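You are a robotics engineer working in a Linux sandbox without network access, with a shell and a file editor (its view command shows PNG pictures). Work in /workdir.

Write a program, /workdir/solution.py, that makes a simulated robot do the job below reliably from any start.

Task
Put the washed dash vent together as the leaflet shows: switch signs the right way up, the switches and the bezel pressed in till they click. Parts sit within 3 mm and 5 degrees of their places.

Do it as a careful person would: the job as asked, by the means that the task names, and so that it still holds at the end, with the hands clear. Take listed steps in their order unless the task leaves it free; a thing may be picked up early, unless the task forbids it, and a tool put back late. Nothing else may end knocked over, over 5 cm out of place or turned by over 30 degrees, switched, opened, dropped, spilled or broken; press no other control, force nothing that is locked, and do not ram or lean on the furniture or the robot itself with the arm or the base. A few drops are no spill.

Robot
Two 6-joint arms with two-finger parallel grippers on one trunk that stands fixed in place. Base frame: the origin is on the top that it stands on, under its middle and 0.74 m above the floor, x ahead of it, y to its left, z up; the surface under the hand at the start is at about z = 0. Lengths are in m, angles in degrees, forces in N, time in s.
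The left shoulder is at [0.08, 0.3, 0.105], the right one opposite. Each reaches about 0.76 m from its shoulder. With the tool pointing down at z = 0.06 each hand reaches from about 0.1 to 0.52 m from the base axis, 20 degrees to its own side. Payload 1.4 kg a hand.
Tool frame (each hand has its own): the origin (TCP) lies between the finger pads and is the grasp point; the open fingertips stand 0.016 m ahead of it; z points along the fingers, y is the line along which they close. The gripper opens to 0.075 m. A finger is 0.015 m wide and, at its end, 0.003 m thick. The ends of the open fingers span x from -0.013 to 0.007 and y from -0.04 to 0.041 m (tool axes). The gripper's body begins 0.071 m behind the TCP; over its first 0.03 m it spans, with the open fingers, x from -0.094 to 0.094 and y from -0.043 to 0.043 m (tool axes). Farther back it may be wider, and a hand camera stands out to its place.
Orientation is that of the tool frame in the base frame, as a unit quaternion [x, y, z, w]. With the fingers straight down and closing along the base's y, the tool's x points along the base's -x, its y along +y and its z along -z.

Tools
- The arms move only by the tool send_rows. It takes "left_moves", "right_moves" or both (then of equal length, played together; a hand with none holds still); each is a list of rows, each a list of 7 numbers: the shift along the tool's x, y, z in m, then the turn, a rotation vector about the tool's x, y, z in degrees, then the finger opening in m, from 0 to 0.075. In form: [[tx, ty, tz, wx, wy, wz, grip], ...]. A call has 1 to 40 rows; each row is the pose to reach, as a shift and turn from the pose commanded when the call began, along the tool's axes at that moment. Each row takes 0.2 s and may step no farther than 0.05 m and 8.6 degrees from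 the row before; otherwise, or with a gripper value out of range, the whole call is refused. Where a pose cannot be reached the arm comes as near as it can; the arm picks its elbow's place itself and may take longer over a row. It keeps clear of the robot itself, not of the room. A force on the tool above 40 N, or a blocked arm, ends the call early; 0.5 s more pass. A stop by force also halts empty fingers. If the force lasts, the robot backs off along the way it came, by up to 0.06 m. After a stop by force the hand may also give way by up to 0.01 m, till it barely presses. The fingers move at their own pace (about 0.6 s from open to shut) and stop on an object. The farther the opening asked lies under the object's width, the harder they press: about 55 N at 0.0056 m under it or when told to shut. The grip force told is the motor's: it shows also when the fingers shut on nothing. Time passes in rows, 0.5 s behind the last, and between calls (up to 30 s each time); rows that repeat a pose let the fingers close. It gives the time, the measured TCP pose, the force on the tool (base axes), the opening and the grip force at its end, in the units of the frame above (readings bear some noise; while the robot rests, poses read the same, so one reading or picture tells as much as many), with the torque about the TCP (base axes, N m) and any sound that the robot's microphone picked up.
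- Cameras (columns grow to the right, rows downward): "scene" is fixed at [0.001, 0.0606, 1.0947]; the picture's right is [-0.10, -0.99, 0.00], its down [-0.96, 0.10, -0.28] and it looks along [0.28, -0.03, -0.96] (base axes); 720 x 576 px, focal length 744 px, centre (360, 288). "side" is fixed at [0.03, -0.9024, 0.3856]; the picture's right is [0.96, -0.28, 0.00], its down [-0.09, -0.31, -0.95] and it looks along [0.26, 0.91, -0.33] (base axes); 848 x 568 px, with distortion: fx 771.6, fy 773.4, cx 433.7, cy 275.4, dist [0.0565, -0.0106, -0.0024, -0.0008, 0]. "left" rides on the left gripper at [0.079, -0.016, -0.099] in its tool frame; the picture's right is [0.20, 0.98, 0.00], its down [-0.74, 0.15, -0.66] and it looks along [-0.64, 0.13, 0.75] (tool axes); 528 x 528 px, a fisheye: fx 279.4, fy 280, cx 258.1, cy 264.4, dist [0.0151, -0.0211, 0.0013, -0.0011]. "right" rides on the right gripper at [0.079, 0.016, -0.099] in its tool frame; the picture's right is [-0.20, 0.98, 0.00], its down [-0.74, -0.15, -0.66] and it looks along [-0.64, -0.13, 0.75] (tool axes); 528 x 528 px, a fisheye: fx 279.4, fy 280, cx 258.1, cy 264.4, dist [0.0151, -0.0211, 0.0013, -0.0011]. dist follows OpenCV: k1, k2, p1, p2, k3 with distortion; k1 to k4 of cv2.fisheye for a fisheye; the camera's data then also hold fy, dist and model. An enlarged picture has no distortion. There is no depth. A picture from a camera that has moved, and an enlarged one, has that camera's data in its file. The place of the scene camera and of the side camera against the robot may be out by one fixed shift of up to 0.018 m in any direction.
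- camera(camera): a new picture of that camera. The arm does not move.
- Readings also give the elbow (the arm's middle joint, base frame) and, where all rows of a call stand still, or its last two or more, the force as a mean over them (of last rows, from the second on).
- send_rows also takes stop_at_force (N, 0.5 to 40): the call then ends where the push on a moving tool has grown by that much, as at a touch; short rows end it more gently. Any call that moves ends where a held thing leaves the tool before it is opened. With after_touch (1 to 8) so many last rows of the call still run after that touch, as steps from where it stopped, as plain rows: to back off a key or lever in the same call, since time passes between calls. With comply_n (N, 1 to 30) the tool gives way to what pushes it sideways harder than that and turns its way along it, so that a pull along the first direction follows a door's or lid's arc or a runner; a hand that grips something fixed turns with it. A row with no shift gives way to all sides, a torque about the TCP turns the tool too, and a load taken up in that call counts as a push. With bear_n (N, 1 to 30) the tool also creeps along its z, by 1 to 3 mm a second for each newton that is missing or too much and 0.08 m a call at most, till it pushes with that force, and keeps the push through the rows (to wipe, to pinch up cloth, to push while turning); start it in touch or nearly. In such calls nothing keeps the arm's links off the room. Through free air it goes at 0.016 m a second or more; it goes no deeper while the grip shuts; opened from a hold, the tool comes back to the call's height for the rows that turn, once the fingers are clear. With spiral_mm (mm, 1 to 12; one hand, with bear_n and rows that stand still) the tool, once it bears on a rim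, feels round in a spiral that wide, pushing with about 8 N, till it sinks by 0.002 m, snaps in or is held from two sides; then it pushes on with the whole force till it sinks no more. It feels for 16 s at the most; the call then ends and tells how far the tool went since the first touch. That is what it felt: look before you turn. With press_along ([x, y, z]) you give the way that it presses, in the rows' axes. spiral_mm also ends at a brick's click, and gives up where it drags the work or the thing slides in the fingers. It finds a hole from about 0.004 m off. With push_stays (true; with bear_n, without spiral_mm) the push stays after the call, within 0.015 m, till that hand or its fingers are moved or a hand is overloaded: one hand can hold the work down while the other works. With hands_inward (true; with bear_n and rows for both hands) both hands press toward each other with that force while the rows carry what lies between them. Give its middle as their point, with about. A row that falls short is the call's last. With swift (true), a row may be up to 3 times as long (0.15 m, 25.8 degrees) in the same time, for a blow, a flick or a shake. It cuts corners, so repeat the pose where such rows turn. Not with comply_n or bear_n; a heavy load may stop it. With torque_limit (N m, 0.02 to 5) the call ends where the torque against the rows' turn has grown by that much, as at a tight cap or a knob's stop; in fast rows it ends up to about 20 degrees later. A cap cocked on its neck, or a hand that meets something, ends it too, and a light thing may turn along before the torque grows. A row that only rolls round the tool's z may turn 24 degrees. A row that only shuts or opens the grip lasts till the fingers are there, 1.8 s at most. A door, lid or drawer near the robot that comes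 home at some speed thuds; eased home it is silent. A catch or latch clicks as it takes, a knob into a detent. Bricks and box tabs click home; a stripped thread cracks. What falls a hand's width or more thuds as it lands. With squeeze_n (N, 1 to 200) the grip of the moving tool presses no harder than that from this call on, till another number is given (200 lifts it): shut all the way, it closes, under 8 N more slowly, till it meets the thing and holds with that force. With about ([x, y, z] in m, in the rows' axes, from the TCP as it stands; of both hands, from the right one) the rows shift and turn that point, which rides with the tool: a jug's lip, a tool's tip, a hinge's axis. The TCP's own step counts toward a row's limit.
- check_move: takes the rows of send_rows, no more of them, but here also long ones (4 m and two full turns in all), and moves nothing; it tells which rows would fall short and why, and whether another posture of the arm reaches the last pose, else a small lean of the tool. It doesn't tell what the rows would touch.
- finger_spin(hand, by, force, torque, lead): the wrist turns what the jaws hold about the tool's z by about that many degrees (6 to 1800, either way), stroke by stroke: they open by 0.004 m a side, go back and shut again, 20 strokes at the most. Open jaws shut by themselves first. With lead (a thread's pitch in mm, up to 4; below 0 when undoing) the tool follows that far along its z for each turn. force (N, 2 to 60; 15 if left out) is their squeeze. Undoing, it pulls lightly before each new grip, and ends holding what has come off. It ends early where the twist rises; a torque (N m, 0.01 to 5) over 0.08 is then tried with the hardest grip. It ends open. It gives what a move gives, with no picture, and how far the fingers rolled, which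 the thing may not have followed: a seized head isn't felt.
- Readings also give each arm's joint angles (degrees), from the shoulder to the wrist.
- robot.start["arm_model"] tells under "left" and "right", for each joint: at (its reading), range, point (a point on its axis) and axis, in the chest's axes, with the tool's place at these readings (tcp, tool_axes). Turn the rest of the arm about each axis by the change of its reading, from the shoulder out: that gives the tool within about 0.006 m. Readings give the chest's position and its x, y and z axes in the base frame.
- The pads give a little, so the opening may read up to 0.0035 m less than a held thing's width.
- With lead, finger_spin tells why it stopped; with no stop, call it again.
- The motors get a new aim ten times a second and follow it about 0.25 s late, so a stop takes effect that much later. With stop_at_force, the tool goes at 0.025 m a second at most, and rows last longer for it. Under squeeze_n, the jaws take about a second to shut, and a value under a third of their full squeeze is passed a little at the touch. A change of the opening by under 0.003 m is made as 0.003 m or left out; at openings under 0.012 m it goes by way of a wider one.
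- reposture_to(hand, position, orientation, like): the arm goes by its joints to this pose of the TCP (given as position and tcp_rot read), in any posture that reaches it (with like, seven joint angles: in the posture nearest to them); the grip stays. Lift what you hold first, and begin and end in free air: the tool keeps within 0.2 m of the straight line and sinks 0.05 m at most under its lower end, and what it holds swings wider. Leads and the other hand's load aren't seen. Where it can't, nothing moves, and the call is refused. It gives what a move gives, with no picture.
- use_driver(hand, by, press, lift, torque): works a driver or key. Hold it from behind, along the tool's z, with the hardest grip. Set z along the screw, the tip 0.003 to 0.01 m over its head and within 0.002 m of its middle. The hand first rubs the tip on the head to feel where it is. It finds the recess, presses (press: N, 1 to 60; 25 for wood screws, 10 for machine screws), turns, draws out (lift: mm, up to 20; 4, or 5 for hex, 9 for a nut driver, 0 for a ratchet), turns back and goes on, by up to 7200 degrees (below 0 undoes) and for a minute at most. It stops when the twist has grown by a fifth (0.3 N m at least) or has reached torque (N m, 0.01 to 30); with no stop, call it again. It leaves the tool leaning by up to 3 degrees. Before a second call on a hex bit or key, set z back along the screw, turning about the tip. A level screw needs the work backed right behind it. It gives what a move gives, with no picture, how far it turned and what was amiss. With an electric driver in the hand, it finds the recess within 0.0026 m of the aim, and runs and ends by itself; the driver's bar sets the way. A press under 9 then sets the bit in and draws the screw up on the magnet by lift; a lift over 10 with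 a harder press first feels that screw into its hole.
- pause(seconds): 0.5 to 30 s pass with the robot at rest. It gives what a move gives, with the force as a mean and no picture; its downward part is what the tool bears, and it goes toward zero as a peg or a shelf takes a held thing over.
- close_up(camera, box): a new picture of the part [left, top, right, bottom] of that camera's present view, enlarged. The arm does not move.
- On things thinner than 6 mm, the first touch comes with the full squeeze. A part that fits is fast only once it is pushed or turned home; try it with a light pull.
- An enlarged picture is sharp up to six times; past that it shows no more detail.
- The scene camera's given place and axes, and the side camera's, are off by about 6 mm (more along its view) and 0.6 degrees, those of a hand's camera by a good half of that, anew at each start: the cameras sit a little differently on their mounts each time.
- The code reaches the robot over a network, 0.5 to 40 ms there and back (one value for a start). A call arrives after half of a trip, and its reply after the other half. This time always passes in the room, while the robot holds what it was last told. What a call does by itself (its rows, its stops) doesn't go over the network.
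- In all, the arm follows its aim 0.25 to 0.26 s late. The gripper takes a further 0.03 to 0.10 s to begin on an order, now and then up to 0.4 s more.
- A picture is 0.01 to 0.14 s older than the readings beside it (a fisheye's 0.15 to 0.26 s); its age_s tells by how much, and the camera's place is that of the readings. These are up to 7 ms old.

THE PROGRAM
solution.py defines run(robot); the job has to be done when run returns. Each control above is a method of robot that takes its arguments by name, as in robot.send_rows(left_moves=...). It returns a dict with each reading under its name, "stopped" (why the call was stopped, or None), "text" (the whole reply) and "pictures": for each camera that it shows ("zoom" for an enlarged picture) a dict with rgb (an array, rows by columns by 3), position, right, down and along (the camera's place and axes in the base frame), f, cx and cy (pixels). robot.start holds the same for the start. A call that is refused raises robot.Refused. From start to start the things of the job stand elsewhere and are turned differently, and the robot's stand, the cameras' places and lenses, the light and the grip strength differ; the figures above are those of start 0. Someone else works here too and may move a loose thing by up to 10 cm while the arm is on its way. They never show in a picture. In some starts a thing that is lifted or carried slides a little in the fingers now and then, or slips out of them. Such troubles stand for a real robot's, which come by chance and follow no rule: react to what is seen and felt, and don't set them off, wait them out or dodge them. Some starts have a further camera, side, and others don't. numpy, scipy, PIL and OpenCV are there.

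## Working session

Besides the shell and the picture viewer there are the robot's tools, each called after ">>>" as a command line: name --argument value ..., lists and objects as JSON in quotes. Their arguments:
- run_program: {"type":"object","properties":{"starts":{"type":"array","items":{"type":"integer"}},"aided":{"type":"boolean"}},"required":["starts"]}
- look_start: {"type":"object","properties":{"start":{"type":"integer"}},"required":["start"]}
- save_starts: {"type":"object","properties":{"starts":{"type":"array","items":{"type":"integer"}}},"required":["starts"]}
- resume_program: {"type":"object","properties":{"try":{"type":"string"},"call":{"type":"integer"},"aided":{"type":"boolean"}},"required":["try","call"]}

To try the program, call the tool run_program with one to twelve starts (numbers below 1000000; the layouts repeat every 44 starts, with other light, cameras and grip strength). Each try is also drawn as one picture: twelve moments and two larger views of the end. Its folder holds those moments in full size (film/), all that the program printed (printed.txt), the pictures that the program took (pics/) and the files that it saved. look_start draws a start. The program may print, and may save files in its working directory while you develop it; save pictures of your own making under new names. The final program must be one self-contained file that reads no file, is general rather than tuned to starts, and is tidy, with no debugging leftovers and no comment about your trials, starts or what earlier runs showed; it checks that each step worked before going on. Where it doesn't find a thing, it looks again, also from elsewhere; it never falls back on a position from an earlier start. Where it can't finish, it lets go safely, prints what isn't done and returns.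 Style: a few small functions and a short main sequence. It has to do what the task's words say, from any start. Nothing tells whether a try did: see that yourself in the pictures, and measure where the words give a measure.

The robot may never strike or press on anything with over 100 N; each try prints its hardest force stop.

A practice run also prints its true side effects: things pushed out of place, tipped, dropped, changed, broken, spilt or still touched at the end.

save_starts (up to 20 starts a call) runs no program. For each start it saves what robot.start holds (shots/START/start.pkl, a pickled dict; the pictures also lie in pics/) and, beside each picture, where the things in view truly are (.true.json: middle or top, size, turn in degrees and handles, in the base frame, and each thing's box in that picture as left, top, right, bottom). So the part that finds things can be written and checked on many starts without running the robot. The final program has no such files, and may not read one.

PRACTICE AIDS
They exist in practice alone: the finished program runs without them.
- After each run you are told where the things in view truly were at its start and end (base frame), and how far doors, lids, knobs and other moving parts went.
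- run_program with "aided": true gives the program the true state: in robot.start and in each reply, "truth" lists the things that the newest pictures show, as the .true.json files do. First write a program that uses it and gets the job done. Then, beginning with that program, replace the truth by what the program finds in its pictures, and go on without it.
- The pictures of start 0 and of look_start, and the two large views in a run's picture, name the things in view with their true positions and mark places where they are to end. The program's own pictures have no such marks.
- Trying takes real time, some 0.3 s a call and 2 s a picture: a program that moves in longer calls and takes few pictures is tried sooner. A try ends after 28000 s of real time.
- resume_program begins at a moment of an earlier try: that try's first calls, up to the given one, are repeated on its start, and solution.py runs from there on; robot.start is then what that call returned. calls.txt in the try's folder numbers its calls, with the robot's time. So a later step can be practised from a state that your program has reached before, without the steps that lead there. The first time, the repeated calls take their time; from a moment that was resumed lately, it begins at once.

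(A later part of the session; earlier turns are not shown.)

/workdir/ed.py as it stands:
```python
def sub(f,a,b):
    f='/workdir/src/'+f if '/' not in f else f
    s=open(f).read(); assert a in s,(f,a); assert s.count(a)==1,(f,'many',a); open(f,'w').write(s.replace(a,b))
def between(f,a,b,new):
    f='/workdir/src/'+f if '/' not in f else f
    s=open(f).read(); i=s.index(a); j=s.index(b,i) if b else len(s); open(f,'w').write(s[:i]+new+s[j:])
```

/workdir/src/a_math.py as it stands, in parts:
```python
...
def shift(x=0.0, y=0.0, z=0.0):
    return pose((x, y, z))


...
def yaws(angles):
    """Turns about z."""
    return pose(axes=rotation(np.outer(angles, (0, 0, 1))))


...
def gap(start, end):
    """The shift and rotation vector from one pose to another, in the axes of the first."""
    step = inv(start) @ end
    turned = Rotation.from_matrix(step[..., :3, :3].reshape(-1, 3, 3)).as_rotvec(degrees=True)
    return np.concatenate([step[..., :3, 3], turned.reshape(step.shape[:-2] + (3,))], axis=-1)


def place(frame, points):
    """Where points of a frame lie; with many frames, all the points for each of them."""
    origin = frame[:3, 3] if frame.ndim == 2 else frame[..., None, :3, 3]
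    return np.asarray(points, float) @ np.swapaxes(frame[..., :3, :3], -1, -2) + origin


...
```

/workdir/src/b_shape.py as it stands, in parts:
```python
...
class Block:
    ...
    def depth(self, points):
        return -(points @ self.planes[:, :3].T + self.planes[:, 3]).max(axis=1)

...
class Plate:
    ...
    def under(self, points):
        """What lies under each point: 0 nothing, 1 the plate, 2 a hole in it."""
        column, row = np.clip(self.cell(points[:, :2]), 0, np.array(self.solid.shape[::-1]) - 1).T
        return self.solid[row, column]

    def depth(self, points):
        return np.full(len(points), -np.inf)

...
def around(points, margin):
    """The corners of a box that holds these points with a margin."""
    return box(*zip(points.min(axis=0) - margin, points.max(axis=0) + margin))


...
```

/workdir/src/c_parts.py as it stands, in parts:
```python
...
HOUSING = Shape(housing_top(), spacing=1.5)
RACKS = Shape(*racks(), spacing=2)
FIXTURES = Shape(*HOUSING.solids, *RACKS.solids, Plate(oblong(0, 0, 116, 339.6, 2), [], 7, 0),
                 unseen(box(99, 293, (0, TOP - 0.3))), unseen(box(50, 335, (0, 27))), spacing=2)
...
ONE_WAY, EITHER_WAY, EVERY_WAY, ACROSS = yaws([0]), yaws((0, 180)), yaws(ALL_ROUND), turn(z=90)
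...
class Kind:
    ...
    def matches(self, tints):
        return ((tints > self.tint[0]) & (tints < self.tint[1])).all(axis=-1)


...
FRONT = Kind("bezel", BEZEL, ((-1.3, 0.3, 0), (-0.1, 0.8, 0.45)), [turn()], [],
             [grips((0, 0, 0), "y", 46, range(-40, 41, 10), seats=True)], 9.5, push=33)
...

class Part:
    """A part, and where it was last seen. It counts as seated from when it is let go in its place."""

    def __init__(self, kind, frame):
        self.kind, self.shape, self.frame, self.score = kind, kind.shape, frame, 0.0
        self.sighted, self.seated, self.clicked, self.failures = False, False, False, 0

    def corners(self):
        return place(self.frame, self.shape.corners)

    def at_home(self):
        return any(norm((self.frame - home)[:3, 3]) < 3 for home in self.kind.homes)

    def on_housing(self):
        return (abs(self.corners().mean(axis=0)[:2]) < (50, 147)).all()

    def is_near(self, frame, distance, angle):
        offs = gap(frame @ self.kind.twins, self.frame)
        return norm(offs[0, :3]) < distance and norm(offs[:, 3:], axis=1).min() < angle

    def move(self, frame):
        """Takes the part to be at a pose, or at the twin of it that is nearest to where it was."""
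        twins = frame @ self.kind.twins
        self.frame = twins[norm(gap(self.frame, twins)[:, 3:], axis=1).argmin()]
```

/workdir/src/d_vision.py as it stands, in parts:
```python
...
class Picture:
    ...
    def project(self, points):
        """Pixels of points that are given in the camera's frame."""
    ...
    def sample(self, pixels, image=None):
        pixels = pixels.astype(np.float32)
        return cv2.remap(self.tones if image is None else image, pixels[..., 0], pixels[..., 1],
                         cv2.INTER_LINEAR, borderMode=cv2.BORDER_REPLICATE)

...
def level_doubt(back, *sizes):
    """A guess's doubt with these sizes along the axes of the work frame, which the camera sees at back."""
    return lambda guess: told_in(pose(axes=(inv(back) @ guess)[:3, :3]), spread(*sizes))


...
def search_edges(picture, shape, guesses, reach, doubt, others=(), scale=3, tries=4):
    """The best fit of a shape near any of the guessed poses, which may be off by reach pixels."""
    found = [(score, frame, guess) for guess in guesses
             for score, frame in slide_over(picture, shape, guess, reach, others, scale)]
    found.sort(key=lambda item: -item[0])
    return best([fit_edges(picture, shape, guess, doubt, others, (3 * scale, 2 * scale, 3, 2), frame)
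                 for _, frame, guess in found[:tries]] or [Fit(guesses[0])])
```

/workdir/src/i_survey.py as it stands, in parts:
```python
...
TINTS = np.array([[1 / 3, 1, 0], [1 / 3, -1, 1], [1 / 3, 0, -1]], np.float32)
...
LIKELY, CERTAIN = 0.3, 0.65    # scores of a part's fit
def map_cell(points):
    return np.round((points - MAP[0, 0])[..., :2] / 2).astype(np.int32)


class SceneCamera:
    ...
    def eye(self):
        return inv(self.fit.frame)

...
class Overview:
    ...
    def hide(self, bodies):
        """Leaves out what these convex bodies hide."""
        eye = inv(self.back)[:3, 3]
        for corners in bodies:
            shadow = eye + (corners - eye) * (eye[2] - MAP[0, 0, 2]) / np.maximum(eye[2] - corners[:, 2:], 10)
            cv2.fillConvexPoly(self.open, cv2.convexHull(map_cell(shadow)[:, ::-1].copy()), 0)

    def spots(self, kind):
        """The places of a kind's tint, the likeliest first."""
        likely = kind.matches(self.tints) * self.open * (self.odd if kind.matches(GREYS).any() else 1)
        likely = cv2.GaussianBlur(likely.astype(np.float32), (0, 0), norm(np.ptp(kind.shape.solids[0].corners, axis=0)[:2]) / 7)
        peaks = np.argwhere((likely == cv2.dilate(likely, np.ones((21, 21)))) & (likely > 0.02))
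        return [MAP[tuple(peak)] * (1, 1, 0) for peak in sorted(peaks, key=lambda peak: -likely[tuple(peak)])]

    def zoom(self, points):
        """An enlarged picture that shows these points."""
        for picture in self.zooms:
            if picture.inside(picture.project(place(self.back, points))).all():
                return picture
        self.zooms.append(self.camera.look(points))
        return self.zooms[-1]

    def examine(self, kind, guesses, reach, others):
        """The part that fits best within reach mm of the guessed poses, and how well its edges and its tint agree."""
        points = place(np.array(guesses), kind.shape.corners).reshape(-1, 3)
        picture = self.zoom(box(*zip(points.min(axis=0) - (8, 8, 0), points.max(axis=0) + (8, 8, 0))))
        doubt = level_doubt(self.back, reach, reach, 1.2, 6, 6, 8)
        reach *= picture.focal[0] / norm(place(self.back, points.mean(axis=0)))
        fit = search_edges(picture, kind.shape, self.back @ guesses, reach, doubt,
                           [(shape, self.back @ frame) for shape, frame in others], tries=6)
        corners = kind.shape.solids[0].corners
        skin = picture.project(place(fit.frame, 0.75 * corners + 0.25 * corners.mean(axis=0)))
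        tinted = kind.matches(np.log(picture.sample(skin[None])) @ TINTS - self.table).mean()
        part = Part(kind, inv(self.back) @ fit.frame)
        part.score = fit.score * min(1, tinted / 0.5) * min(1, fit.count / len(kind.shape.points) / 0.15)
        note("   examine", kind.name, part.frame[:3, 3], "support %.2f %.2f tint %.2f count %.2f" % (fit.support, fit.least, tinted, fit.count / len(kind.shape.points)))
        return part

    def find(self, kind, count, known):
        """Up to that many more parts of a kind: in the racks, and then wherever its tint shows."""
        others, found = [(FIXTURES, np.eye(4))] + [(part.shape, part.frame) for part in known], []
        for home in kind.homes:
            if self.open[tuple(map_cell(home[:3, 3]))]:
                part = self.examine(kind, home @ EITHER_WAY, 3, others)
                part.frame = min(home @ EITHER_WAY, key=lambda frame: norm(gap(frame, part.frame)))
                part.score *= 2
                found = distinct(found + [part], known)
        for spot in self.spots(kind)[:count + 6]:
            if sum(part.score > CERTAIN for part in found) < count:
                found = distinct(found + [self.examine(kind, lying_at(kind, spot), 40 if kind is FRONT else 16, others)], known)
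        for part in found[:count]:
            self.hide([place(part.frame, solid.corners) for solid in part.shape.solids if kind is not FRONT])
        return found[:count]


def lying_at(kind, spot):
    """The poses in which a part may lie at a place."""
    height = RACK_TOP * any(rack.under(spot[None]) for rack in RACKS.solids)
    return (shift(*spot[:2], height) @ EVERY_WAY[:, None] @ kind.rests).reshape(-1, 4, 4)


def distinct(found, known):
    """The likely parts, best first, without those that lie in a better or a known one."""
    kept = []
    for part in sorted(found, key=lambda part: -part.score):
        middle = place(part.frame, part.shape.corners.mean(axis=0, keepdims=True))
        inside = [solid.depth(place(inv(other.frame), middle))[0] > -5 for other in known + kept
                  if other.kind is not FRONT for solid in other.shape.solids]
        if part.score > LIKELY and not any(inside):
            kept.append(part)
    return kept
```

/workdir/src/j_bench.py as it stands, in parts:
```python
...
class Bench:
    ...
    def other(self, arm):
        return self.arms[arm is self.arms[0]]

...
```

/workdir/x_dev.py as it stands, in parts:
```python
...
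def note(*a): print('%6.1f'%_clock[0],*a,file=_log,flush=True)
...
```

```bash
cd /workdir; cat src/k_skills.py src/l_main.py; cat x_dev.py x_r1.py; cat lg.sh sn.py
```

```text
# ---------------------------------------------------------------- taking and putting

def around(points, margin):
    """The corners of a box that holds these points with a margin."""
    return box(*zip(points.min(axis=0) - margin, points.max(axis=0) + margin))


def at_home(part):
    return any(norm((part.frame - home)[:3, 3]) < 2.5 for home in part.kind.homes)


def sight(bench, arm, part, off):
    """Finds a part again with a hand's camera. It may lie that many mm from where it was seen."""
    picture, back = arm.look(around(place(part.frame, part.shape.corners), off + 5)), inv(arm.eye())
    hiding = bench.hiding(arm, part) + [(HOUSING if abs(part.frame[:2, 3] / (50, 147)).max() < 1 else FIXTURES, back)]
    reach, axes = off * picture.focal[0] / norm((back @ part.frame)[:3, 3]), pose(axes=part.frame[:3, :3])
    aloft, play = part not in bench.lying(), 0.7 if at_home(part) else off
    doubt = told_in(axes, spread(play, play, *((off, 5, 5) if aloft else (0.6, 2.5, 2.5)), play)) + 4 * arm.doubt_at(part.frame)
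    guesses = [back @ part.frame @ inv(axes) @ turn(z=yaw * play) @ axes for yaw in (0, -0.6, 0.6)]
    fit = search_edges(picture, part.shape, guesses, reach, doubt, hiding)
    if off > 5 and not aloft and fit.score < 0.7:
        middle = place(part.frame, part.shape.corners.mean(axis=0))
        other = search_edges(picture, part.shape, back @ lying_at(part.kind, middle), reach, spread(5, 5, 5, 8, 8, 8), hiding, tries=6)
        note("  sight any %.2f %.2f" % (other.support, other.least))
        fit = other if other.score > fit.score + 0.12 else fit
    note("  sight", part.kind.name, "%.2f %.2f" % (fit.support, fit.least), fit.count, np.r_[(inv(back) @ fit.frame - part.frame)[:3, 3], gap(part.frame, inv(back) @ fit.frame)[3:]], vs(part, inv(back) @ fit.frame))
    snap("sight", picture, [(part.shape, fit.frame)], hiding, back=back, guess=part.frame, off=off, kind=part.kind.name)
    if fit.support < 0.35:
        raise Setback(f"the {part.kind.name} is not where it was")
    part.frame = inv(back) @ fit.frame


def check_hold(arm, picture=None):
    """Finds how a part lies in the fingers: as it was taken, unless it has plainly slid."""
    shape, in_tool, back = arm.load.shape, inv(arm.taken), inv(arm.mount)
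    picture = picture or arm.look(around(place(arm.tool() @ in_tool, shape.corners), 8))
    doubt = told_in(shift(z=-PINCH) @ in_tool, spread(1.5, 0.5, 1.5, 1.5, 2.5, 1))
    fit = search_edges(picture, shape, [back @ in_tool], 9, doubt, tries=2)
    if fit.score < 0.7:
        guesses = [back @ shift(z=PINCH) @ turn(y=slid) @ shift(z=-PINCH) @ in_tool for slid in range(-42, 43, 6)]
        slid = search_edges(picture, shape, guesses, 45, told_in(shift(z=-PINCH) @ in_tool, spread(4, 0.5, 4, 1.5, 5, 1)))
        note("  hold wider %.2f %.2f" % (slid.support, slid.least))
        if slid.score > max(fit.score + 0.15, 0.6):
            fit, arm.taken = slid, inv(arm.mount @ slid.frame)
    note("  hold %.2f %.2f" % (fit.support, fit.least), fit.count, gap(np.eye(4), shift(z=-PINCH) @ arm.mount @ fit.frame @ inv(in_tool) @ shift(z=PINCH)), "op %.1f" % arm.opening, vs(arm.load, arm.eye() @ fit.frame))
    snap("hold", picture, [(shape, fit.frame)], mount=arm.mount, taken=inv(in_tool), eye=arm.eye(), kind=arm.load.kind.name)
    if fit.support > 0.35:
        arm.hold["pose"] = inv(arm.mount @ fit.frame)


def stance(bench, arm, part, frame, grip):
    """The tool's pose for a part at a pose, and how high above that the way is free."""
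    costs, tools, lifts = stances(arm, bench.ground(part), part.shape, frame[None], np.array([grip]))
    if np.isinf(costs[0]):
        raise Setback(f"the {arm.side} hand has no room at the {part.kind.name}")
    return tools[0], lifts[0]


def close_on(arm, part, grip):
    arm.set_grip(0)
    note("  closed %.1f of %.1f" % (arm.opening, grip["width"]))
    if not max(grip["width"] - 4, 1.2) < arm.opening < grip["width"] + 2.5:
        arm.set_grip(grip["width"] + 2 * SLACK)
        raise Setback(f"the {arm.side} hand missed the {part.kind.name}")
    slid = gap(grip["pose"], inv(part.frame) @ arm.tool()) * (1, 0, 1, 0, 1, 0)
    arm.load, arm.hold = part, grip.copy()
    arm.hold["pose"] = arm.taken = grip["pose"] @ twist(slid)


def let_go(arm, slack=SLACK):
    part, arm.load = arm.load, None
    part.frame = arm.tool() @ inv(arm.hold["pose"])
    arm.set_grip(arm.hold["width"] + 2 * slack)


def rise(arm, height):
    start = arm.tool()
    arm.glide(shift(z=min(height, 18)) @ start)
    if height > 20:
        arm.glide(shift(z=height) @ start, 20)


def pick(bench, arm, part, grip):
    note("pick", part.kind.name, arm.side, part.frame[:3, 3], "width", grip["width"], "tool z", (part.frame @ grip["pose"])[:3, 2] * 10)
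    arm.grip = grip["width"] + 2 * SLACK
    tool, lift = stance(bench, arm, part, part.frame, grip)
    bench.visit(arm, shift(z=lift) @ tool)
    sight(bench, arm, part, 12)
    tool, lift = stance(bench, arm, part, part.frame, grip)
    above = place(part.frame, part.shape.corners)[:, 2].max() + 8 - place(tool, (0, 0, 16))[2]
    arm.reach(shift(z=min(above, lift)) @ tool, 12)
    sight(bench, arm, part, 4)
    tool, lift = stance(bench, arm, part, part.frame, grip)
    arm.reach(tool)
    if (floor := bench.ground(part).clearance(place(arm.tool(), hand_points(round(arm.opening))[0]), 1)) < 5 and grip["floor"]:
        arm.glide(shift(z=-floor - 2.5) @ arm.tool())
    close_on(arm, part, grip)
    rise(arm, lift)
    check_hold(arm)


def put_down(bench, arm, frame):
    note("put down", arm.load.kind.name, frame[:3, 3])
    part = arm.load
    lift = stance(bench, arm, part, frame, arm.hold)[1]
    bench.visit(arm, shift(z=lift) @ frame @ arm.hold["pose"])
    check_hold(arm)
    tool = stance(bench, arm, part, frame, arm.hold)[0]
    arm.reach(shift(z=12) @ tool, 12)
    arm.glide(shift(z=-2.5) @ tool, 4)
    let_go(arm)
    part.frame = frame
    rise(arm, lift)


def hand_over(bench, giver, frame, grip):
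    note("hand over", giver.load.kind.name, "from", giver.side)
    part, taker = giver.load, bench.other(giver)
    bench.visit(giver, frame @ giver.hold["pose"])
    check_hold(giver)
    part.frame, taker.grip = giver.tool() @ inv(giver.hold["pose"]), grip["width"] + 2 * SLACK
    bench.go(taker, taker.solve(part.frame @ grip["pose"] @ shift(z=-90)))
    bench.locate(taker)
    for off, behind in ((16, 25), (4, 0)):
        sight(bench, taker, part, off)
        taker.reach(part.frame @ grip["pose"] @ shift(z=-behind), 10 if behind else 6)
    close_on(taker, part, grip)
    let_go(giver)
    giver.glide(giver.tool() @ shift(z=-20))
    giver.glide(giver.tool() @ shift(z=-70), 15)
    bench.park(giver)
    check_hold(taker)


# ---------------------------------------------------------------- seating

def aim_at(bench, arm, goal):
    """Looks at the held part and the housing together; tells how far the part is from a pose."""
    corners = place(np.array([goal, arm.tool() @ inv(arm.hold["pose"])]), arm.load.shape.corners).reshape(-1, 3)
    picture = arm.look(around(np.vstack([corners, goal[:3, 3] + box(70, 70, 0)]), 8))
    check_hold(arm, picture)
    fit = fit_edges(picture, HOUSING, inv(arm.eye()), 4 * arm.doubt_at(np.eye(4)) + spread(0.5, 0.5, 0.5, 0.05, 0.05, 0.05),
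                    bench.hiding(arm), (12, 6, 3, 2))
    before = arm.tool()
    if fit.support > 0.5:
        arm.learn(fit)
    note("  aim %.2f" % fit.support, fit.count, "learnt", gap(before, arm.tool()), "off", gap(goal, arm.tool() @ inv(arm.hold["pose"])))
    snap("aim", picture, [(HOUSING, fit.frame)], bench.hiding(arm))
    return gap(goal, arm.tool() @ inv(arm.hold["pose"]))


def offer(bench, arm, mouth, height):
    """Lowers the held part into the mouth of its place; lifts and tries again where it lands on the rim."""
    for _ in range(5):
        arm.reach(shift(z=height) @ mouth @ arm.hold["pose"], 12)
        arm.settle(shift(z=height) @ mouth @ arm.hold["pose"])
        aim_at(bench, arm, mouth)
        arm.glide(mouth @ arm.hold["pose"], 4)
        off = aim_at(bench, arm, mouth)
        if off[2] < 4 and norm(off[:2]) < 3.5:
            return off
    raise Setback(f"the {arm.load.kind.name} doesn't go in")


def depth_of(bench, arm, part, seat):
    """Looks for a part in or over its seat, and tells how far from the seat it is."""
    picture, back = arm.look(around(place(seat, part.shape.corners), 16)), inv(arm.eye())
    hiding = bench.hiding(arm, part)
    housing = fit_edges(picture, HOUSING, back, 4 * arm.doubt_at(np.eye(4)) + spread(0.5, 0.5, 0.5, 0.05, 0.05, 0.05),
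                        hiding + [(part.shape, back @ seat)], (12, 6, 3, 2))
    back = housing.frame if housing.support > 0.5 else back
    fits = [fit_edges(picture, part.shape, back @ shift(z=up) @ seat, spread(0.5, 0.5, 2, 2, 1, 0.5), hiding + [(HOUSING, back)], (6, 3, 2))
            for up in np.arange(-8, part.kind.travel + 4, 4)]
    fit = max(fits, key=lambda fit: fit.score)
    part.frame = inv(back) @ fit.frame
    note("  depth house %.2f" % housing.support, " ".join("%.0f" % (100 * one.score) for one in fits), "->", gap(seat, part.frame), fit.count, vs(part))
    snap("depth", picture, [(part.shape, fit.frame)], hiding + [(HOUSING, back)], back=back, seat=seat, kind=part.kind.name)
    return gap(seat, part.frame)


def drop_in(bench, arm, seat, mouth):
    """Lets a vane go over its slots and nudges it to both sides, so that it drops."""
    part = arm.load
    offer(bench, arm, mouth, 20)
    let_go(arm, 4)
    start = arm.tool()
    depth_of(bench, arm, part, seat)
    for side in (1, -1, 0):
        arm.glide(start @ shift(y=side * 7), 2)
    depth_of(bench, arm, part, seat)


def press(arm, force):
    """Presses straight down, harder and harder, till it clicks or that force is reached; then eases off."""
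    start, down = arm.aim, arm.base[:3, :3].T @ (0, 0, -1)
    for depth in range(6, 73, 6):
        stopped = arm.send([arm.chain.solve(pose(down * depth) @ arm.chain.forward(start))] * 3)
        note("  press", depth, arm.force, arm.tool()[:3, 3], "PD", arm.joints.round(3).tolist(), (arm.aim - arm.joints).round(3).tolist(), arm.force.tolist(), arm.reply[arm.side + "_moment"])
        if stopped or "click" in arm.reply["text"] or arm.force[2] > force:
            break
    clicked = "click" in arm.reply["text"]
    arm.send(arm.spaced([arm.aim, start, start], 20))
    return clicked


def feel_in(bench, arm, seat, mouth):
    """Sets a part on the mouth of its place, and feels round till it sinks in."""
    part = arm.load
    arm.reach(shift(z=8) @ mouth @ arm.hold["pose"], 12)
    arm.settle(shift(z=8) @ mouth @ arm.hold["pose"])
    aim_at(bench, arm, mouth)
    arm.glide(shift(z=-7) @ mouth @ arm.hold["pose"], 3)
    if aim_at(bench, arm, mouth)[2] > -3:
        if not arm.send([arm.aim] * 3, bear_n=6, spiral_mm=3, press_along=(-arm.tool()[2, :3]).tolist()):
            arm.send([arm.solve(shift(z=-15) @ arm.tool())], stop_at_force=1)
        aim_at(bench, arm, mouth)
    arm.glide(shift(z=-2) @ seat @ arm.hold["pose"], 3)
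    aim_at(bench, arm, seat)
    if part.kind is not THUMBWHEEL and part.kind is not FRONT:
        press(arm, 33)
        aim_at(bench, arm, seat)
    let_go(arm, 4)


def fit_in(bench, arm, seat, mouth):
    part = arm.load
    note("seat", part.kind.name, arm.side, mouth[:3, 3], "tool z", (mouth @ arm.hold["pose"])[:3, 2] * 10)
    lift = stance(bench, arm, part, mouth, arm.hold)[1]
    bench.visit(arm, shift(z=lift) @ mouth @ arm.hold["pose"])
    aim_at(bench, arm, mouth)
    (drop_in if part.kind.name.endswith("vane") else feel_in)(bench, arm, seat, mouth)
    rise(arm, 35)
    depth_of(bench, arm, part, seat)
    part.frame, part.seated, arm.grip = seat, True, 60
    bench.overlook(arm, *seat[:2, 3])
    off = depth_of(bench, arm, part, seat)
    part.frame = seat
    for x, y in {FRONT: ((40, 118), (-40, -118), (-40, 118), (40, -118), (45, 0)), LOCK_SWITCH: ((-27, 0), (0, 0), (27, 0))}.get(part.kind, ()):
        keep(bench)
        arm.grip = 0
        tools = np.array([shift(x, y, seat[2, 3]) @ yaw @ turn(y=180 - tilt) @ shift(z=-16) for yaw in EVERY_WAY for tilt in (0, 15)])
        tool = tools[(strain(arm, arm.solve(tools)) + 20 * tools[:, 2, 2] + abs(arm.solve(tools)[:, 5]) / 300).argmin()]
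        bench.visit(arm, shift(z=30) @ tool)
        arm.reach(shift(z=5) @ tool)
        arm.glide(tool)
        note("poke", x, y, press(arm, 33))
        rise(arm, 30)

# ---------------------------------------------------------------- the job

JOB = [*((SHORT, shift(0, y, 42.8)) for y in (86, 48, -48, -86)),
       *((SLIDER, shift(0, y, 72.5) @ ACROSS) for y in (67, -67)),
       *((LONG, shift(x, y, 72.5) @ ACROSS) for y in (67, -67) for x in (23, -23)),
       *((THUMBWHEEL, shift(0, y, 62)) for y in (131, -131)),
       (HAZARD_SWITCH, shift(27, 0, 81)), (DEMISTER_SWITCH, shift(0, 0, 81)), (LOCK_SWITCH, shift(-27, 0, 81)),
       (FRONT, shift(z=75.5))]


def next_step(bench, part, mouth):
    ground, grips = bench.ground(part), part.kind.grips
    if part in bench.lying():
        starts = efforts(bench.arms, ground, part.shape, part.frame[None], grips)[:, 0]
    else:
        holder = next(arm for arm in bench.arms if arm.load is part)
        grips = np.append(grips, holder.hold)
        starts = np.full((2, len(grips)), np.inf)
        starts[bench.arms.index(holder), -1] = 0
    return plan(bench.arms, ground, part, grips, starts, mouth @ part.kind.twins)


def install(bench, part, seat):
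    """Takes a part to its seat, by as many changes of grip as it needs."""
    for _ in range(8):
        step = next_step(bench, part, shift(z=part.kind.travel) @ seat)
        if step.arm.load is not part:
            pick(bench, step.arm, part, step.grip)
        elif step.action == "table":
            put_down(bench, step.arm, step.frame)
        elif step.action == "hand":
            hand_over(bench, step.arm, step.frame, step.next_grip)
        else:
            return fit_in(bench, step.arm, shift(z=-part.kind.travel) @ step.frame, step.frame)
    raise Setback(f"the {part.kind.name} doesn't get to its place")


def withdraw(bench):
    """After a setback, lifts each hand clear and finds out whether it still holds its part."""
    for arm in bench.arms:
        arm.send([arm.aim])
        if arm.load and arm.opening < max(arm.hold["width"] - 4, 1.2):
            arm.load = None
        if (room := bench.ground().clearance(place(arm.tool(), bulk(arm)), MARGIN)) < MARGIN:
            with contextlib.suppress(Setback):
                rise(arm, min(MARGIN + 10 - room, 60))


def complete(bench, steps):
    """Does the first of these steps, and tells whether it is done."""
    kind, seat = steps[0]
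    for attempt in range(6):
        try:
            held = [arm.load for arm in bench.arms if arm.load]
            if not held and (attempt or not bench.loose(kind)):
                bench.survey([kind for kind, _ in steps])
            if not (parts := held or bench.loose(kind)):
                raise Setback(f"no {kind.name} is to be seen")
            install(bench, parts[attempt // 2 % len(parts)], seat)
            return True
        except (Setback, bench.scene.robot.Refused) as trouble:
            note("SETBACK", trouble, traceback.extract_tb(trouble.__traceback__)[-2].name)
            print(f"{kind.name}: {trouble}")
            withdraw(bench)
    return False
import os, time, pickle, sys, traceback
np.set_printoptions(precision=1, suppress=True, linewidth=200)
_log=open('log.txt','w'); _clock=[0.0]; _t0=time.time(); _truth=[[]]; _W=[None]; _n=[0]
def note(*a): print('%6.1f'%_clock[0],*a,file=_log,flush=True)
sys.stderr=_log
ALL=[SHORT]*4+[SLIDER]*2+[LONG]*4+[THUMBWHEEL]*2+[HAZARD_SWITCH,DEMISTER_SWITCH,LOCK_SWITCH,FRONT]
class Spy:
    def __init__(s,robot):
        s.robot,s.start,s.Refused=robot,robot.start,robot.Refused; _truth[0]=T=robot.start.get('truth',[])
        for nm,dy,ds in (('short vane',275,(-30,2,34,66)),('long vane',-275,(-20,12,76,140))):
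            for t in T:
                if t['name']==nm and t['tilt']==0 and _W[0] is None:
                    c=np.array(t['centre'])*1000; xs=[c[0]-d for d in ds if abs((c[0]-d-20+25)%50-25)<1.5 and 200<c[0]-d<330]
                    if xs: _W[0]=np.array([xs[0],c[1]+dy,0])
    def __getattr__(s,name):
        def call(**k):
            r=getattr(s.robot,name)(**k); _n[0]+=1; _clock[0]=r.get('clock',_clock[0])
            if r.get('truth') and r.get('pictures'): _truth[0]=r['truth']
            if name=='send_rows':
                extra={a:b for a,b in k.items() if 'moves' not in a}
                if r['stopped'] or 'bear_n' in extra or any(w in r['text'] for w in ('click','thud','sound','heard')):
                    note('   CALL',_n[0],extra and list(extra),r['stopped'],'|',' / '.join(l[:260] for l in r['text'].splitlines() if not l.startswith(('left_','right_','chest','clock','truth')))[:500])
            return r
        return call
def true_of(part,frame=None):
    if _W[0] is None: return None
    frame=part.frame if frame is None else frame; cs=part.shape.corners; mid=place(frame,(cs.max(0)+cs.min(0))/2)
    T=[t for t in _truth[0] if t['name'].endswith(part.kind.name) and 'centre' in t]
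    if not T: return None
    t=min(T,key=lambda t:norm(np.array(t['centre'])*1000-_W[0]-mid)); c=np.array(t['centre'])*1000-_W[0]
    return dict(centre=c,err=mid-c,tilt=t['tilt'],yaw=t['yaw'],mytilt=np.degrees(np.arccos(np.clip(frame[2,2],-1,1))))
def vs(part,frame=None):
    t=true_of(part,frame)
    return '' if t is None else 'TRUE %s err %s tilt %d/%d yaw %d'%(t['centre'].round(),t['err'],t['tilt'],t['mytilt'],t['yaw'])
def _draw(pic, items, others=()):
    im=np.clip(255*(pic.rgb[:,:,::-1]/255.)**0.7,0,255).astype(np.uint8).copy()
    for k,(shape,frame) in enumerate(items):
        for u in pic.edges_of(shape,frame,others,most=250)[1]:
            cv2.circle(im,(int(round(u[0]*16)),int(round(u[1]*16))),10,[(0,255,0),(255,0,255)][k%2],-1,cv2.LINE_AA,4)
    return im
_snaps=[0]
def _name(shape):
    for k,v in globals().items():
        if v is shape: return k
def snap(name,pic,items,others=(),**keep):
    _snaps[0]+=1; tag='s%03d_%s'%(_snaps[0],name); print('         [%s]'%tag,file=_log,flush=True)
    cv2.imwrite(tag+'.jpg',_draw(pic,items,others))
    if keep: pickle.dump(dict(keep,png=cv2.imencode('.png',pic.rgb)[1],blocked=cv2.imencode('.png',pic.blocked)[1],focal=pic.focal,centre=pic.centre,fisheye=pic.fisheye,
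        items=[(_name(s),f) for s,f in items],others=[(_name(s),f) for s,f in others if _name(s)],truth=_truth[0],W=_W[0]),open(tag+'.pkl','wb'))
def _flat(o):
    if isinstance(o,(Kind,Shape)): return ('G',_name(o))
    if isinstance(o,Spy): return ('S',)
    return None
def keep(bench):
    memo={}
    def enc(o):
        if _flat(o): return _flat(o)
        if isinstance(o,list): return ('L',[enc(x) for x in o])
        if type(o).__name__ in ('Bench','Arm','Chain','Part','SceneCamera','Picture','Fit'):
            if id(o) in memo: return ('R',id(o))
            memo[id(o)]=1; return ('O',type(o).__name__,id(o),{k:enc(v) for k,v in o.__dict__.items() if k not in('maps','reply')})
        return ('V',o)
    pickle.dump((enc(bench),_W[0]),open('state_%d.pkl'%_n[0],'wb')); note('state',_n[0])
def restore(robot,path):
    memo={}
    def dec(e):
        if e[0]=='G': return globals()[e[1]]
        if e[0]=='S': return robot
        if e[0]=='L': return [dec(x) for x in e[1]]
        if e[0]=='R': return memo[e[1]]
        if e[0]=='V': return e[1]
        o=memo[e[2]]=object.__new__(globals()[e[1]]); o.__dict__.update({k:dec(v) for k,v in e[3].items()}); return o
    e,_W[0]=pickle.load(open(path,'rb')); _n[0]=int(path.split('_')[-1][:-4]); return dec(e)
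def run(robot):
    robot=Spy(robot); b=Bench(robot)
    for a in b.arms: b.calibrate(a)
    for i in range(len(JOB)):
        if not complete(b,JOB[i:]): break
        note('done',i,'real %.0f'%(time.time()-_t0)); keep(b)
#!/bin/bash
# lg.sh run_dir from to  : compact log
grep -v examine $1/log.txt | sed -e ':a;N;$!ba;s/\n *\[\(s[0-9]*\)_[a-z]*\]/ \1/g' | sed 's/  */ /g; s/\[ /[/g; s/\. / /g; s/ \]/]/g' | cut -c1-${W:-170} | awk -v a=${2:-0} -v b=${3:-99999} '{t=$1+0; if ($1 ~ /^[0-9.]+$/) last=t; if (last>=a && last<=b) print}'
import sys,glob
from mont import mont
d=sys.argv[1]; fs=[glob.glob('%s/s%03d_*.jpg'%(d,int(k)))[0] for k in sys.argv[2:]]
mont(fs,'v/a.png',min(4,len(fs)),0.85 if len(fs)>3 else 1,[f.split('/')[-1] for f in fs])
```

```bash
cd /workdir; cat x_r3.py; echo ------; cat t22.py; echo ------; cat vl.py; echo -----; cat t36.py; ls runs | tail -8; ls runs/$(ls runs | tail -1) | head -20
```

```text
def poke(b,robot,arm,x,y,z):
    arm.grip=0
    tools = np.array([shift(x, y, z) @ yaw @ turn(y=180 - tilt) @ shift(z=-16) for yaw in EVERY_WAY for tilt in (0, 15)])
    tool = tools[(strain(arm, arm.solve(tools)) + 20 * tools[:, 2, 2] + abs(arm.solve(tools)[:, 5]) / 300).argmin()]
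    b.visit(arm, shift(z=30) @ tool); arm.reach(shift(z=5) @ tool); arm.glide(tool)
    start, down = arm.aim, np.array((0,0,-1))
    for depth in range(0, 120, 10):
        st=arm.send([arm.chain.solve(pose(down * depth) @ arm.chain.forward(start))] * 3); r=arm.reply
        t=robot.camera(camera='scene')['truth']
        note('poke',x,y,depth,arm.force,place(arm.tool(),(0,0,16)),[(x['foot_top_z'],x['tilt']) for x in t if 'bezel' in x['name']],r.get('heard'),st)
        if st or arm.force[2]>36 or r.get('heard'): break
    arm.send(arm.spaced([arm.aim, start, start], 20)); rise(arm,30)
def run(robot):
    robot=Spy(robot); b=Bench(robot)
    for a in b.arms: b.calibrate(a)
    b.survey([FRONT]); part=b.loose(FRONT)[0]; seat=shift(z=75.5)
    for _ in range(8):
        step = next_step(b, part, shift(z=part.kind.travel) @ seat); arm=step.arm
        if step.arm.load is not part: pick(b, step.arm, part, step.grip)
        elif step.action == "table": put_down(b, step.arm, step.frame)
        else: break
    mouth=step.frame; seat=shift(z=-part.kind.travel) @ mouth
    lift = stance(b, arm, part, mouth, arm.hold)[1]
    b.visit(arm, shift(z=lift) @ mouth @ arm.hold["pose"]); aim_at(b, arm, mouth); feel_in(b,arm,seat,mouth); rise(arm,35)
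    part.frame=seat; keep(b)
    import random
    for x,y in ((0,18),(36,131),(-36,-131),(-36,131),(36,-131)): poke(b,robot,arm,x,y,75.5); keep(b)
------
from lib import *
import lib
def true_parts(n):
    W=workframe(n); out=[]
    for t in truth(n):
        if 'centre' not in t or t['name'] not in NAMED: continue
        k=NAMED[t['name']]; c=place(inv(W),np.array(t['centre'])*1000); tilt=t['tilt']
        yaw=t['yaw']+(90 if 'switch' in k.name or k is FRONT or k is THUMBWHEEL else 0)
        if k is THUMBWHEEL: tilt=0 if c[2]>13 else 64
        T=turn(z=yaw)@turn(x=tilt if tilt<90 or k is not SLIDER else 83); cs=k.shape.corners; mid=(cs.max(0)+cs.min(0))/2
        F=shift(*c)@T@shift(*-mid); low=place(F,cs)[:,2].min()
        if low<1.5: F=shift(z=-low)@F
        out.append(Part(k,F))
    return out
def leaflet(n):
    f='shots/%d/leaf.pkl'%n
    if os.path.exists(f): return pickle.load(open(f,'rb'))
    p=Picture(Fake(n).start['pictures']['scene']); F=find_work(p).frame
    g=search_edges(p,LEAFLET,[F@shift(260,y,2)@turn(z=a)@turn(y=-60) for y in (-30,90) for a in range(-16,17,4)],60,spread(50,80,50,10,5,10),scale=2,tries=6)
    P=inv(F)@g.frame; P=shift(*P[:2,3])@turn(z=heading(P)); pickle.dump(P,open(f,'wb')); return P
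def setup(n):
    r=Fake(n); arms=[Arm(r,s) for s in ('left','right')]; W=workframe(n)
    for a in arms: a.base=inv(W); a.joints=PARKED.copy(); a.aim=PARKED.copy()
    return arms,true_parts(n),[(SURROUNDS,np.eye(4)),(TRUNK,inv(W)),(LEAFLET_STAND,leaflet(n))]
if __name__=='__main__':
  for n in map(int,sys.argv[1:]):
    arms,parts,fixed=setup(n); out='%2d '%n; t0=time.time(); left=list(parts)
    for k,seat in JOB:
            part=next((p for p in left if p.kind is k),None)
            if part is None: out+='?? '; continue
            left.remove(part)
            g=Ground(fixed+[(p.shape,p.frame) for p in parts if p is not part]); s=k.name[:2]+':'; holder=None
            if k in(SHORT,LONG): part.frame=seat; continue
            try:
                for it in range(6):
                    if holder is None: starts=efforts(arms,g,k.shape,part.frame[None],k.grips,SKEWED)[:,0]
                    st=plan(arms,g,part,k.grips,starts,shift(z=k.travel)@seat@k.twins)
                    if holder is None:
                        R=[stances(st.arm,g,k.shape,part.frame[None],np.array([st.grip]),*sk) for sk in SKEWED]; i=np.argmin([r[0][0] for r in R]); c,T,l=R[i]
                        s+='%s%.0f%s'%(st.arm.side[0].upper(),c[0],SKEWED[i] if i else '')
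                        st.arm.grip=st.arm.opening=st.grip['width']+12
                        q=st.arm.solve(shift(z=l[0])@T[0]); route(st.arm,arms[1-arms.index(st.arm)],Ground(fixed+[(p.shape,p.frame) for p in parts]),q)
                    if st.action=='seat': s+='>%.0f'%stances(st.arm,g,k.shape,st.frame[None],np.array([st.grip]))[0][0]; break
                    if st.action=='table': s+='t'; part.frame=st.frame; holder=None
                    else:
                        s+='h'; holder=1-arms.index(st.arm); starts=np.full((2,len(k.grips)),np.inf); starts[holder,[i for i,x in enumerate(k.grips) if x==st.next_grip][0]]=0
            except Setback as e: s+='!!'+str(e)[:12]+str(part.frame[:2,3].round())
            part.frame=seat; out+=s+' '
    print(out,'%.0fs'%(time.time()-t0),flush=True)
------
from lib import *
def load(f):
    d=pickle.load(open(f,'rb')); p=Picture.__new__(Picture); p.rgb=cv2.imdecode(d['png'],1); p.blocked=cv2.imdecode(d['blocked'],0)
    p.focal,p.centre,p.fisheye=d['focal'],d['centre'],d['fisheye']; p.size=np.array(p.rgb.shape[1::-1]); p.maps={}; p.tones=cv2.GaussianBlur(p.rgb.astype(np.float32)+25,(0,0),0.7)
    d['pic']=p; d['items']=[(globals()[s],F) for s,F in d['items']]; d['others']=[(globals()[s],F) for s,F in d['others']]
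    if 'kind' in d: d['kind']=[k for k in KINDS if k.name==d['kind']][0]
    return d
-----
from vl import *
import random
kind,typ,n=sys.argv[1],sys.argv[2],int(sys.argv[3]); ims=[]
fs=[f for r in sys.argv[4:] for f in sorted(glob.glob('runs/%s/s*_%s.pkl'%(r,typ)))]
D=[(f,d) for f in fs for d in [load(f)] if d['kind'].name.startswith(kind)]
D=[(fit_edges(d['pic'],d['items'][0][0],d['items'][0][1],spread(*[.05]*6),d['others'],(2,)).score,f,d) for f,d in D]; D.sort(key=lambda t:t[0])
for s,f,d in [D[int(i)] for i in np.linspace(0,len(D)*0.6,n)]:
    p=d['pic']; sh,F=d['items'][0]; u=p.project(place(F,sh.corners)); c=(u.max(0)+u.min(0))/2; r=np.ptp(u,axis=0).max()/2+12; c=np.clip(c,r,np.maximum(528-r,r))
    crop=[max(int(v),0) for v in(c[0]-r,c[1]-r,c[0]+r,c[1]+r)]
    a,b=[cv2.resize(draw(p,it,d['others'],scale=2,gain=1.1,crop=crop),(300,300),interpolation=cv2.INTER_AREA) for it in([],d['items'])]
    cv2.putText(a,'%.2f %s'%(s,f[9:-9]),(3,14),0,.45,(0,0,255)); ims.append(np.vstack([a,b]))
cv2.imwrite(os.environ.get('O','v/a.png'),np.hstack(ims))
022_start6
023_start1
024_start14
024_start2
024_start6
025_start14
026_start1
027_start1
calls.txt
chk.pkl
film
film.png
log.txt
pics
printed.txt
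solution.py
```

```bash
cd /workdir; python3 - <<'EOF'
from ed import *
f='src/i_survey.py'
between(f,'    def examine(self','def distinct(','''    def examine(self, kind, guesses, reach, others):
        """The part that fits best within reach mm of the guessed poses, scored by its edges and its tint."""
        points = place(guesses, kind.shape.corners).reshape(-1, 3)
        picture = self.zoom(around(points, (8, 8, 0)))
        doubt = level_doubt(self.back, reach, reach, 1.2, 6, 6, 8)
        reach *= picture.focal[0] / norm(place(self.back, points.mean(axis=0)))
        fit = search_edges(picture, kind.shape, self.back @ guesses, reach, doubt,
                           [(shape, self.back @ frame) for shape, frame in others], tries=6)
        corners = kind.shape.solids[0].corners
        skin = picture.project(place(fit.frame, 0.75 * corners + 0.25 * corners.mean(axis=0)))
        tinted = kind.matches(np.log(picture.sample(skin[None])) @ TINTS - self.table).mean()
        part = Part(kind, inv(self.back) @ fit.frame)
        part.score = fit.score * min(1, tinted / 0.5) * min(1, fit.count / len(kind.shape.points) / 0.15)
        note("   examine", kind.name, part.frame[:3, 3], "support %.2f %.2f tint %.2f count %.2f" % (fit.support, fit.least, tinted, fit.count / len(kind.shape.points)))
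        return part

    def find(self, kind, count, known, trust):
        """Up to that many more parts of a kind: in the racks, and then wherever its tint shows.

        trust gives the share of its score that a find keeps.
        """
        others, found = [(FIXTURES, np.eye(4))] + [(part.shape, part.frame) for part in known], []
        for home in kind.homes:
            if self.open[tuple(map_cell(home[:3, 3]))]:
                part = self.examine(kind, home @ EITHER_WAY, 1, others)
                part.frame = min(home @ EITHER_WAY, key=lambda frame: norm(gap(frame, part.frame)))
                part.score, part.sighted = 2 * part.score * trust(part), True
                found = distinct(found + [part], known)
        for spot in self.spots(kind)[:count + 6]:
            if sum(part.score > CERTAIN for part in found) < count:
                part = self.examine(kind, lying_at(kind, spot), 40 if kind is FRONT else 16, others)
                part.score *= trust(part)
                found = distinct(found + [part], known)
        for part in found[:count]:
            self.hide([place(part.frame, solid.corners) for solid in part.shape.solids if kind is not FRONT])
        return found[:count]


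def lying_at(kind, spot):
    """The poses in which a part may lie at a place."""
    height = max([plate.top for plate in HOUSING.solids + RACKS.solids if plate.under(spot[None])], default=0)
    return (shift(*spot[:2], height) @ kind.yaws[:, None] @ kind.rests).reshape(-1, 4, 4)


''')
sub(f,'''        middle = place(part.frame, part.shape.corners.mean(axis=0, keepdims=True))
        inside = [solid.depth(place(inv(other.frame), middle))[0] > -5 for other in known + kept
                  if other.kind is not FRONT for solid in other.shape.solids]
        if part.score > LIKELY and not any(inside):
''','''        if part.score > LIKELY and not any(other.holds(part.middle()) for other in known + kept):
''')
f='src/c_parts.py'
between(f,'class Part:','    def is_near(','''class Part:
    """A part and where it was last seen. It is sighted once it is known which way it lies, and seated once it is home."""

    def __init__(self, kind, frame):
        self.kind, self.shape, self.frame, self.score = kind, kind.shape, frame, 0.0
        self.sighted, self.seated, self.tries = False, False, 0

    def corners(self):
        return place(self.frame, self.shape.corners)

    def middle(self):
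        return self.corners().mean(axis=0)

    def holds(self, point):
        """Whether a point lies in the part, or nearly."""
        return any(solid.depth(place(inv(self.frame), [point]))[0] > -5 for solid in self.shape.solids)

    def at_home(self):
        return any(norm((self.frame - home)[:3, 3]) < 3 for home in self.kind.homes)

    def on_housing(self):
        return (abs(self.middle()[:2]) < (50, 147)).all()

''')
EOF
cat ed.py; sed -n '/def find/,$p' src/i_survey.py | tail -20
```

```text
def sub(f,a,b):
    f='/workdir/src/'+f if '/' not in f else f
    s=open(f).read(); assert a in s,(f,a); assert s.count(a)==1,(f,'many',a); open(f,'w').write(s.replace(a,b))
def between(f,a,b,new):
    f='/workdir/src/'+f if '/' not in f else f
    s=open(f).read(); i=s.index(a); j=s.index(b,i) if b else len(s); open(f,'w').write(s[:i]+new+s[j:])
                part.score *= trust(part)
                found = distinct(found + [part], known)
        for part in found[:count]:
            self.hide([place(part.frame, solid.corners) for solid in part.shape.solids if kind is not FRONT])
        return found[:count]


def lying_at(kind, spot):
    """The poses in which a part may lie at a place."""
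    height = max([plate.top for plate in HOUSING.solids + RACKS.solids if plate.under(spot[None])], default=0)
    return (shift(*spot[:2], height) @ kind.yaws[:, None] @ kind.rests).reshape(-1, 4, 4)


def distinct(found, known):
    """The likely parts, best first, without those that lie in a better or a known one."""
    kept = []
    for part in sorted(found, key=lambda part: -part.score):
        if part.score > LIKELY and not any(other.holds(part.middle()) for other in known + kept):
            kept.append(part)
    return kept
```

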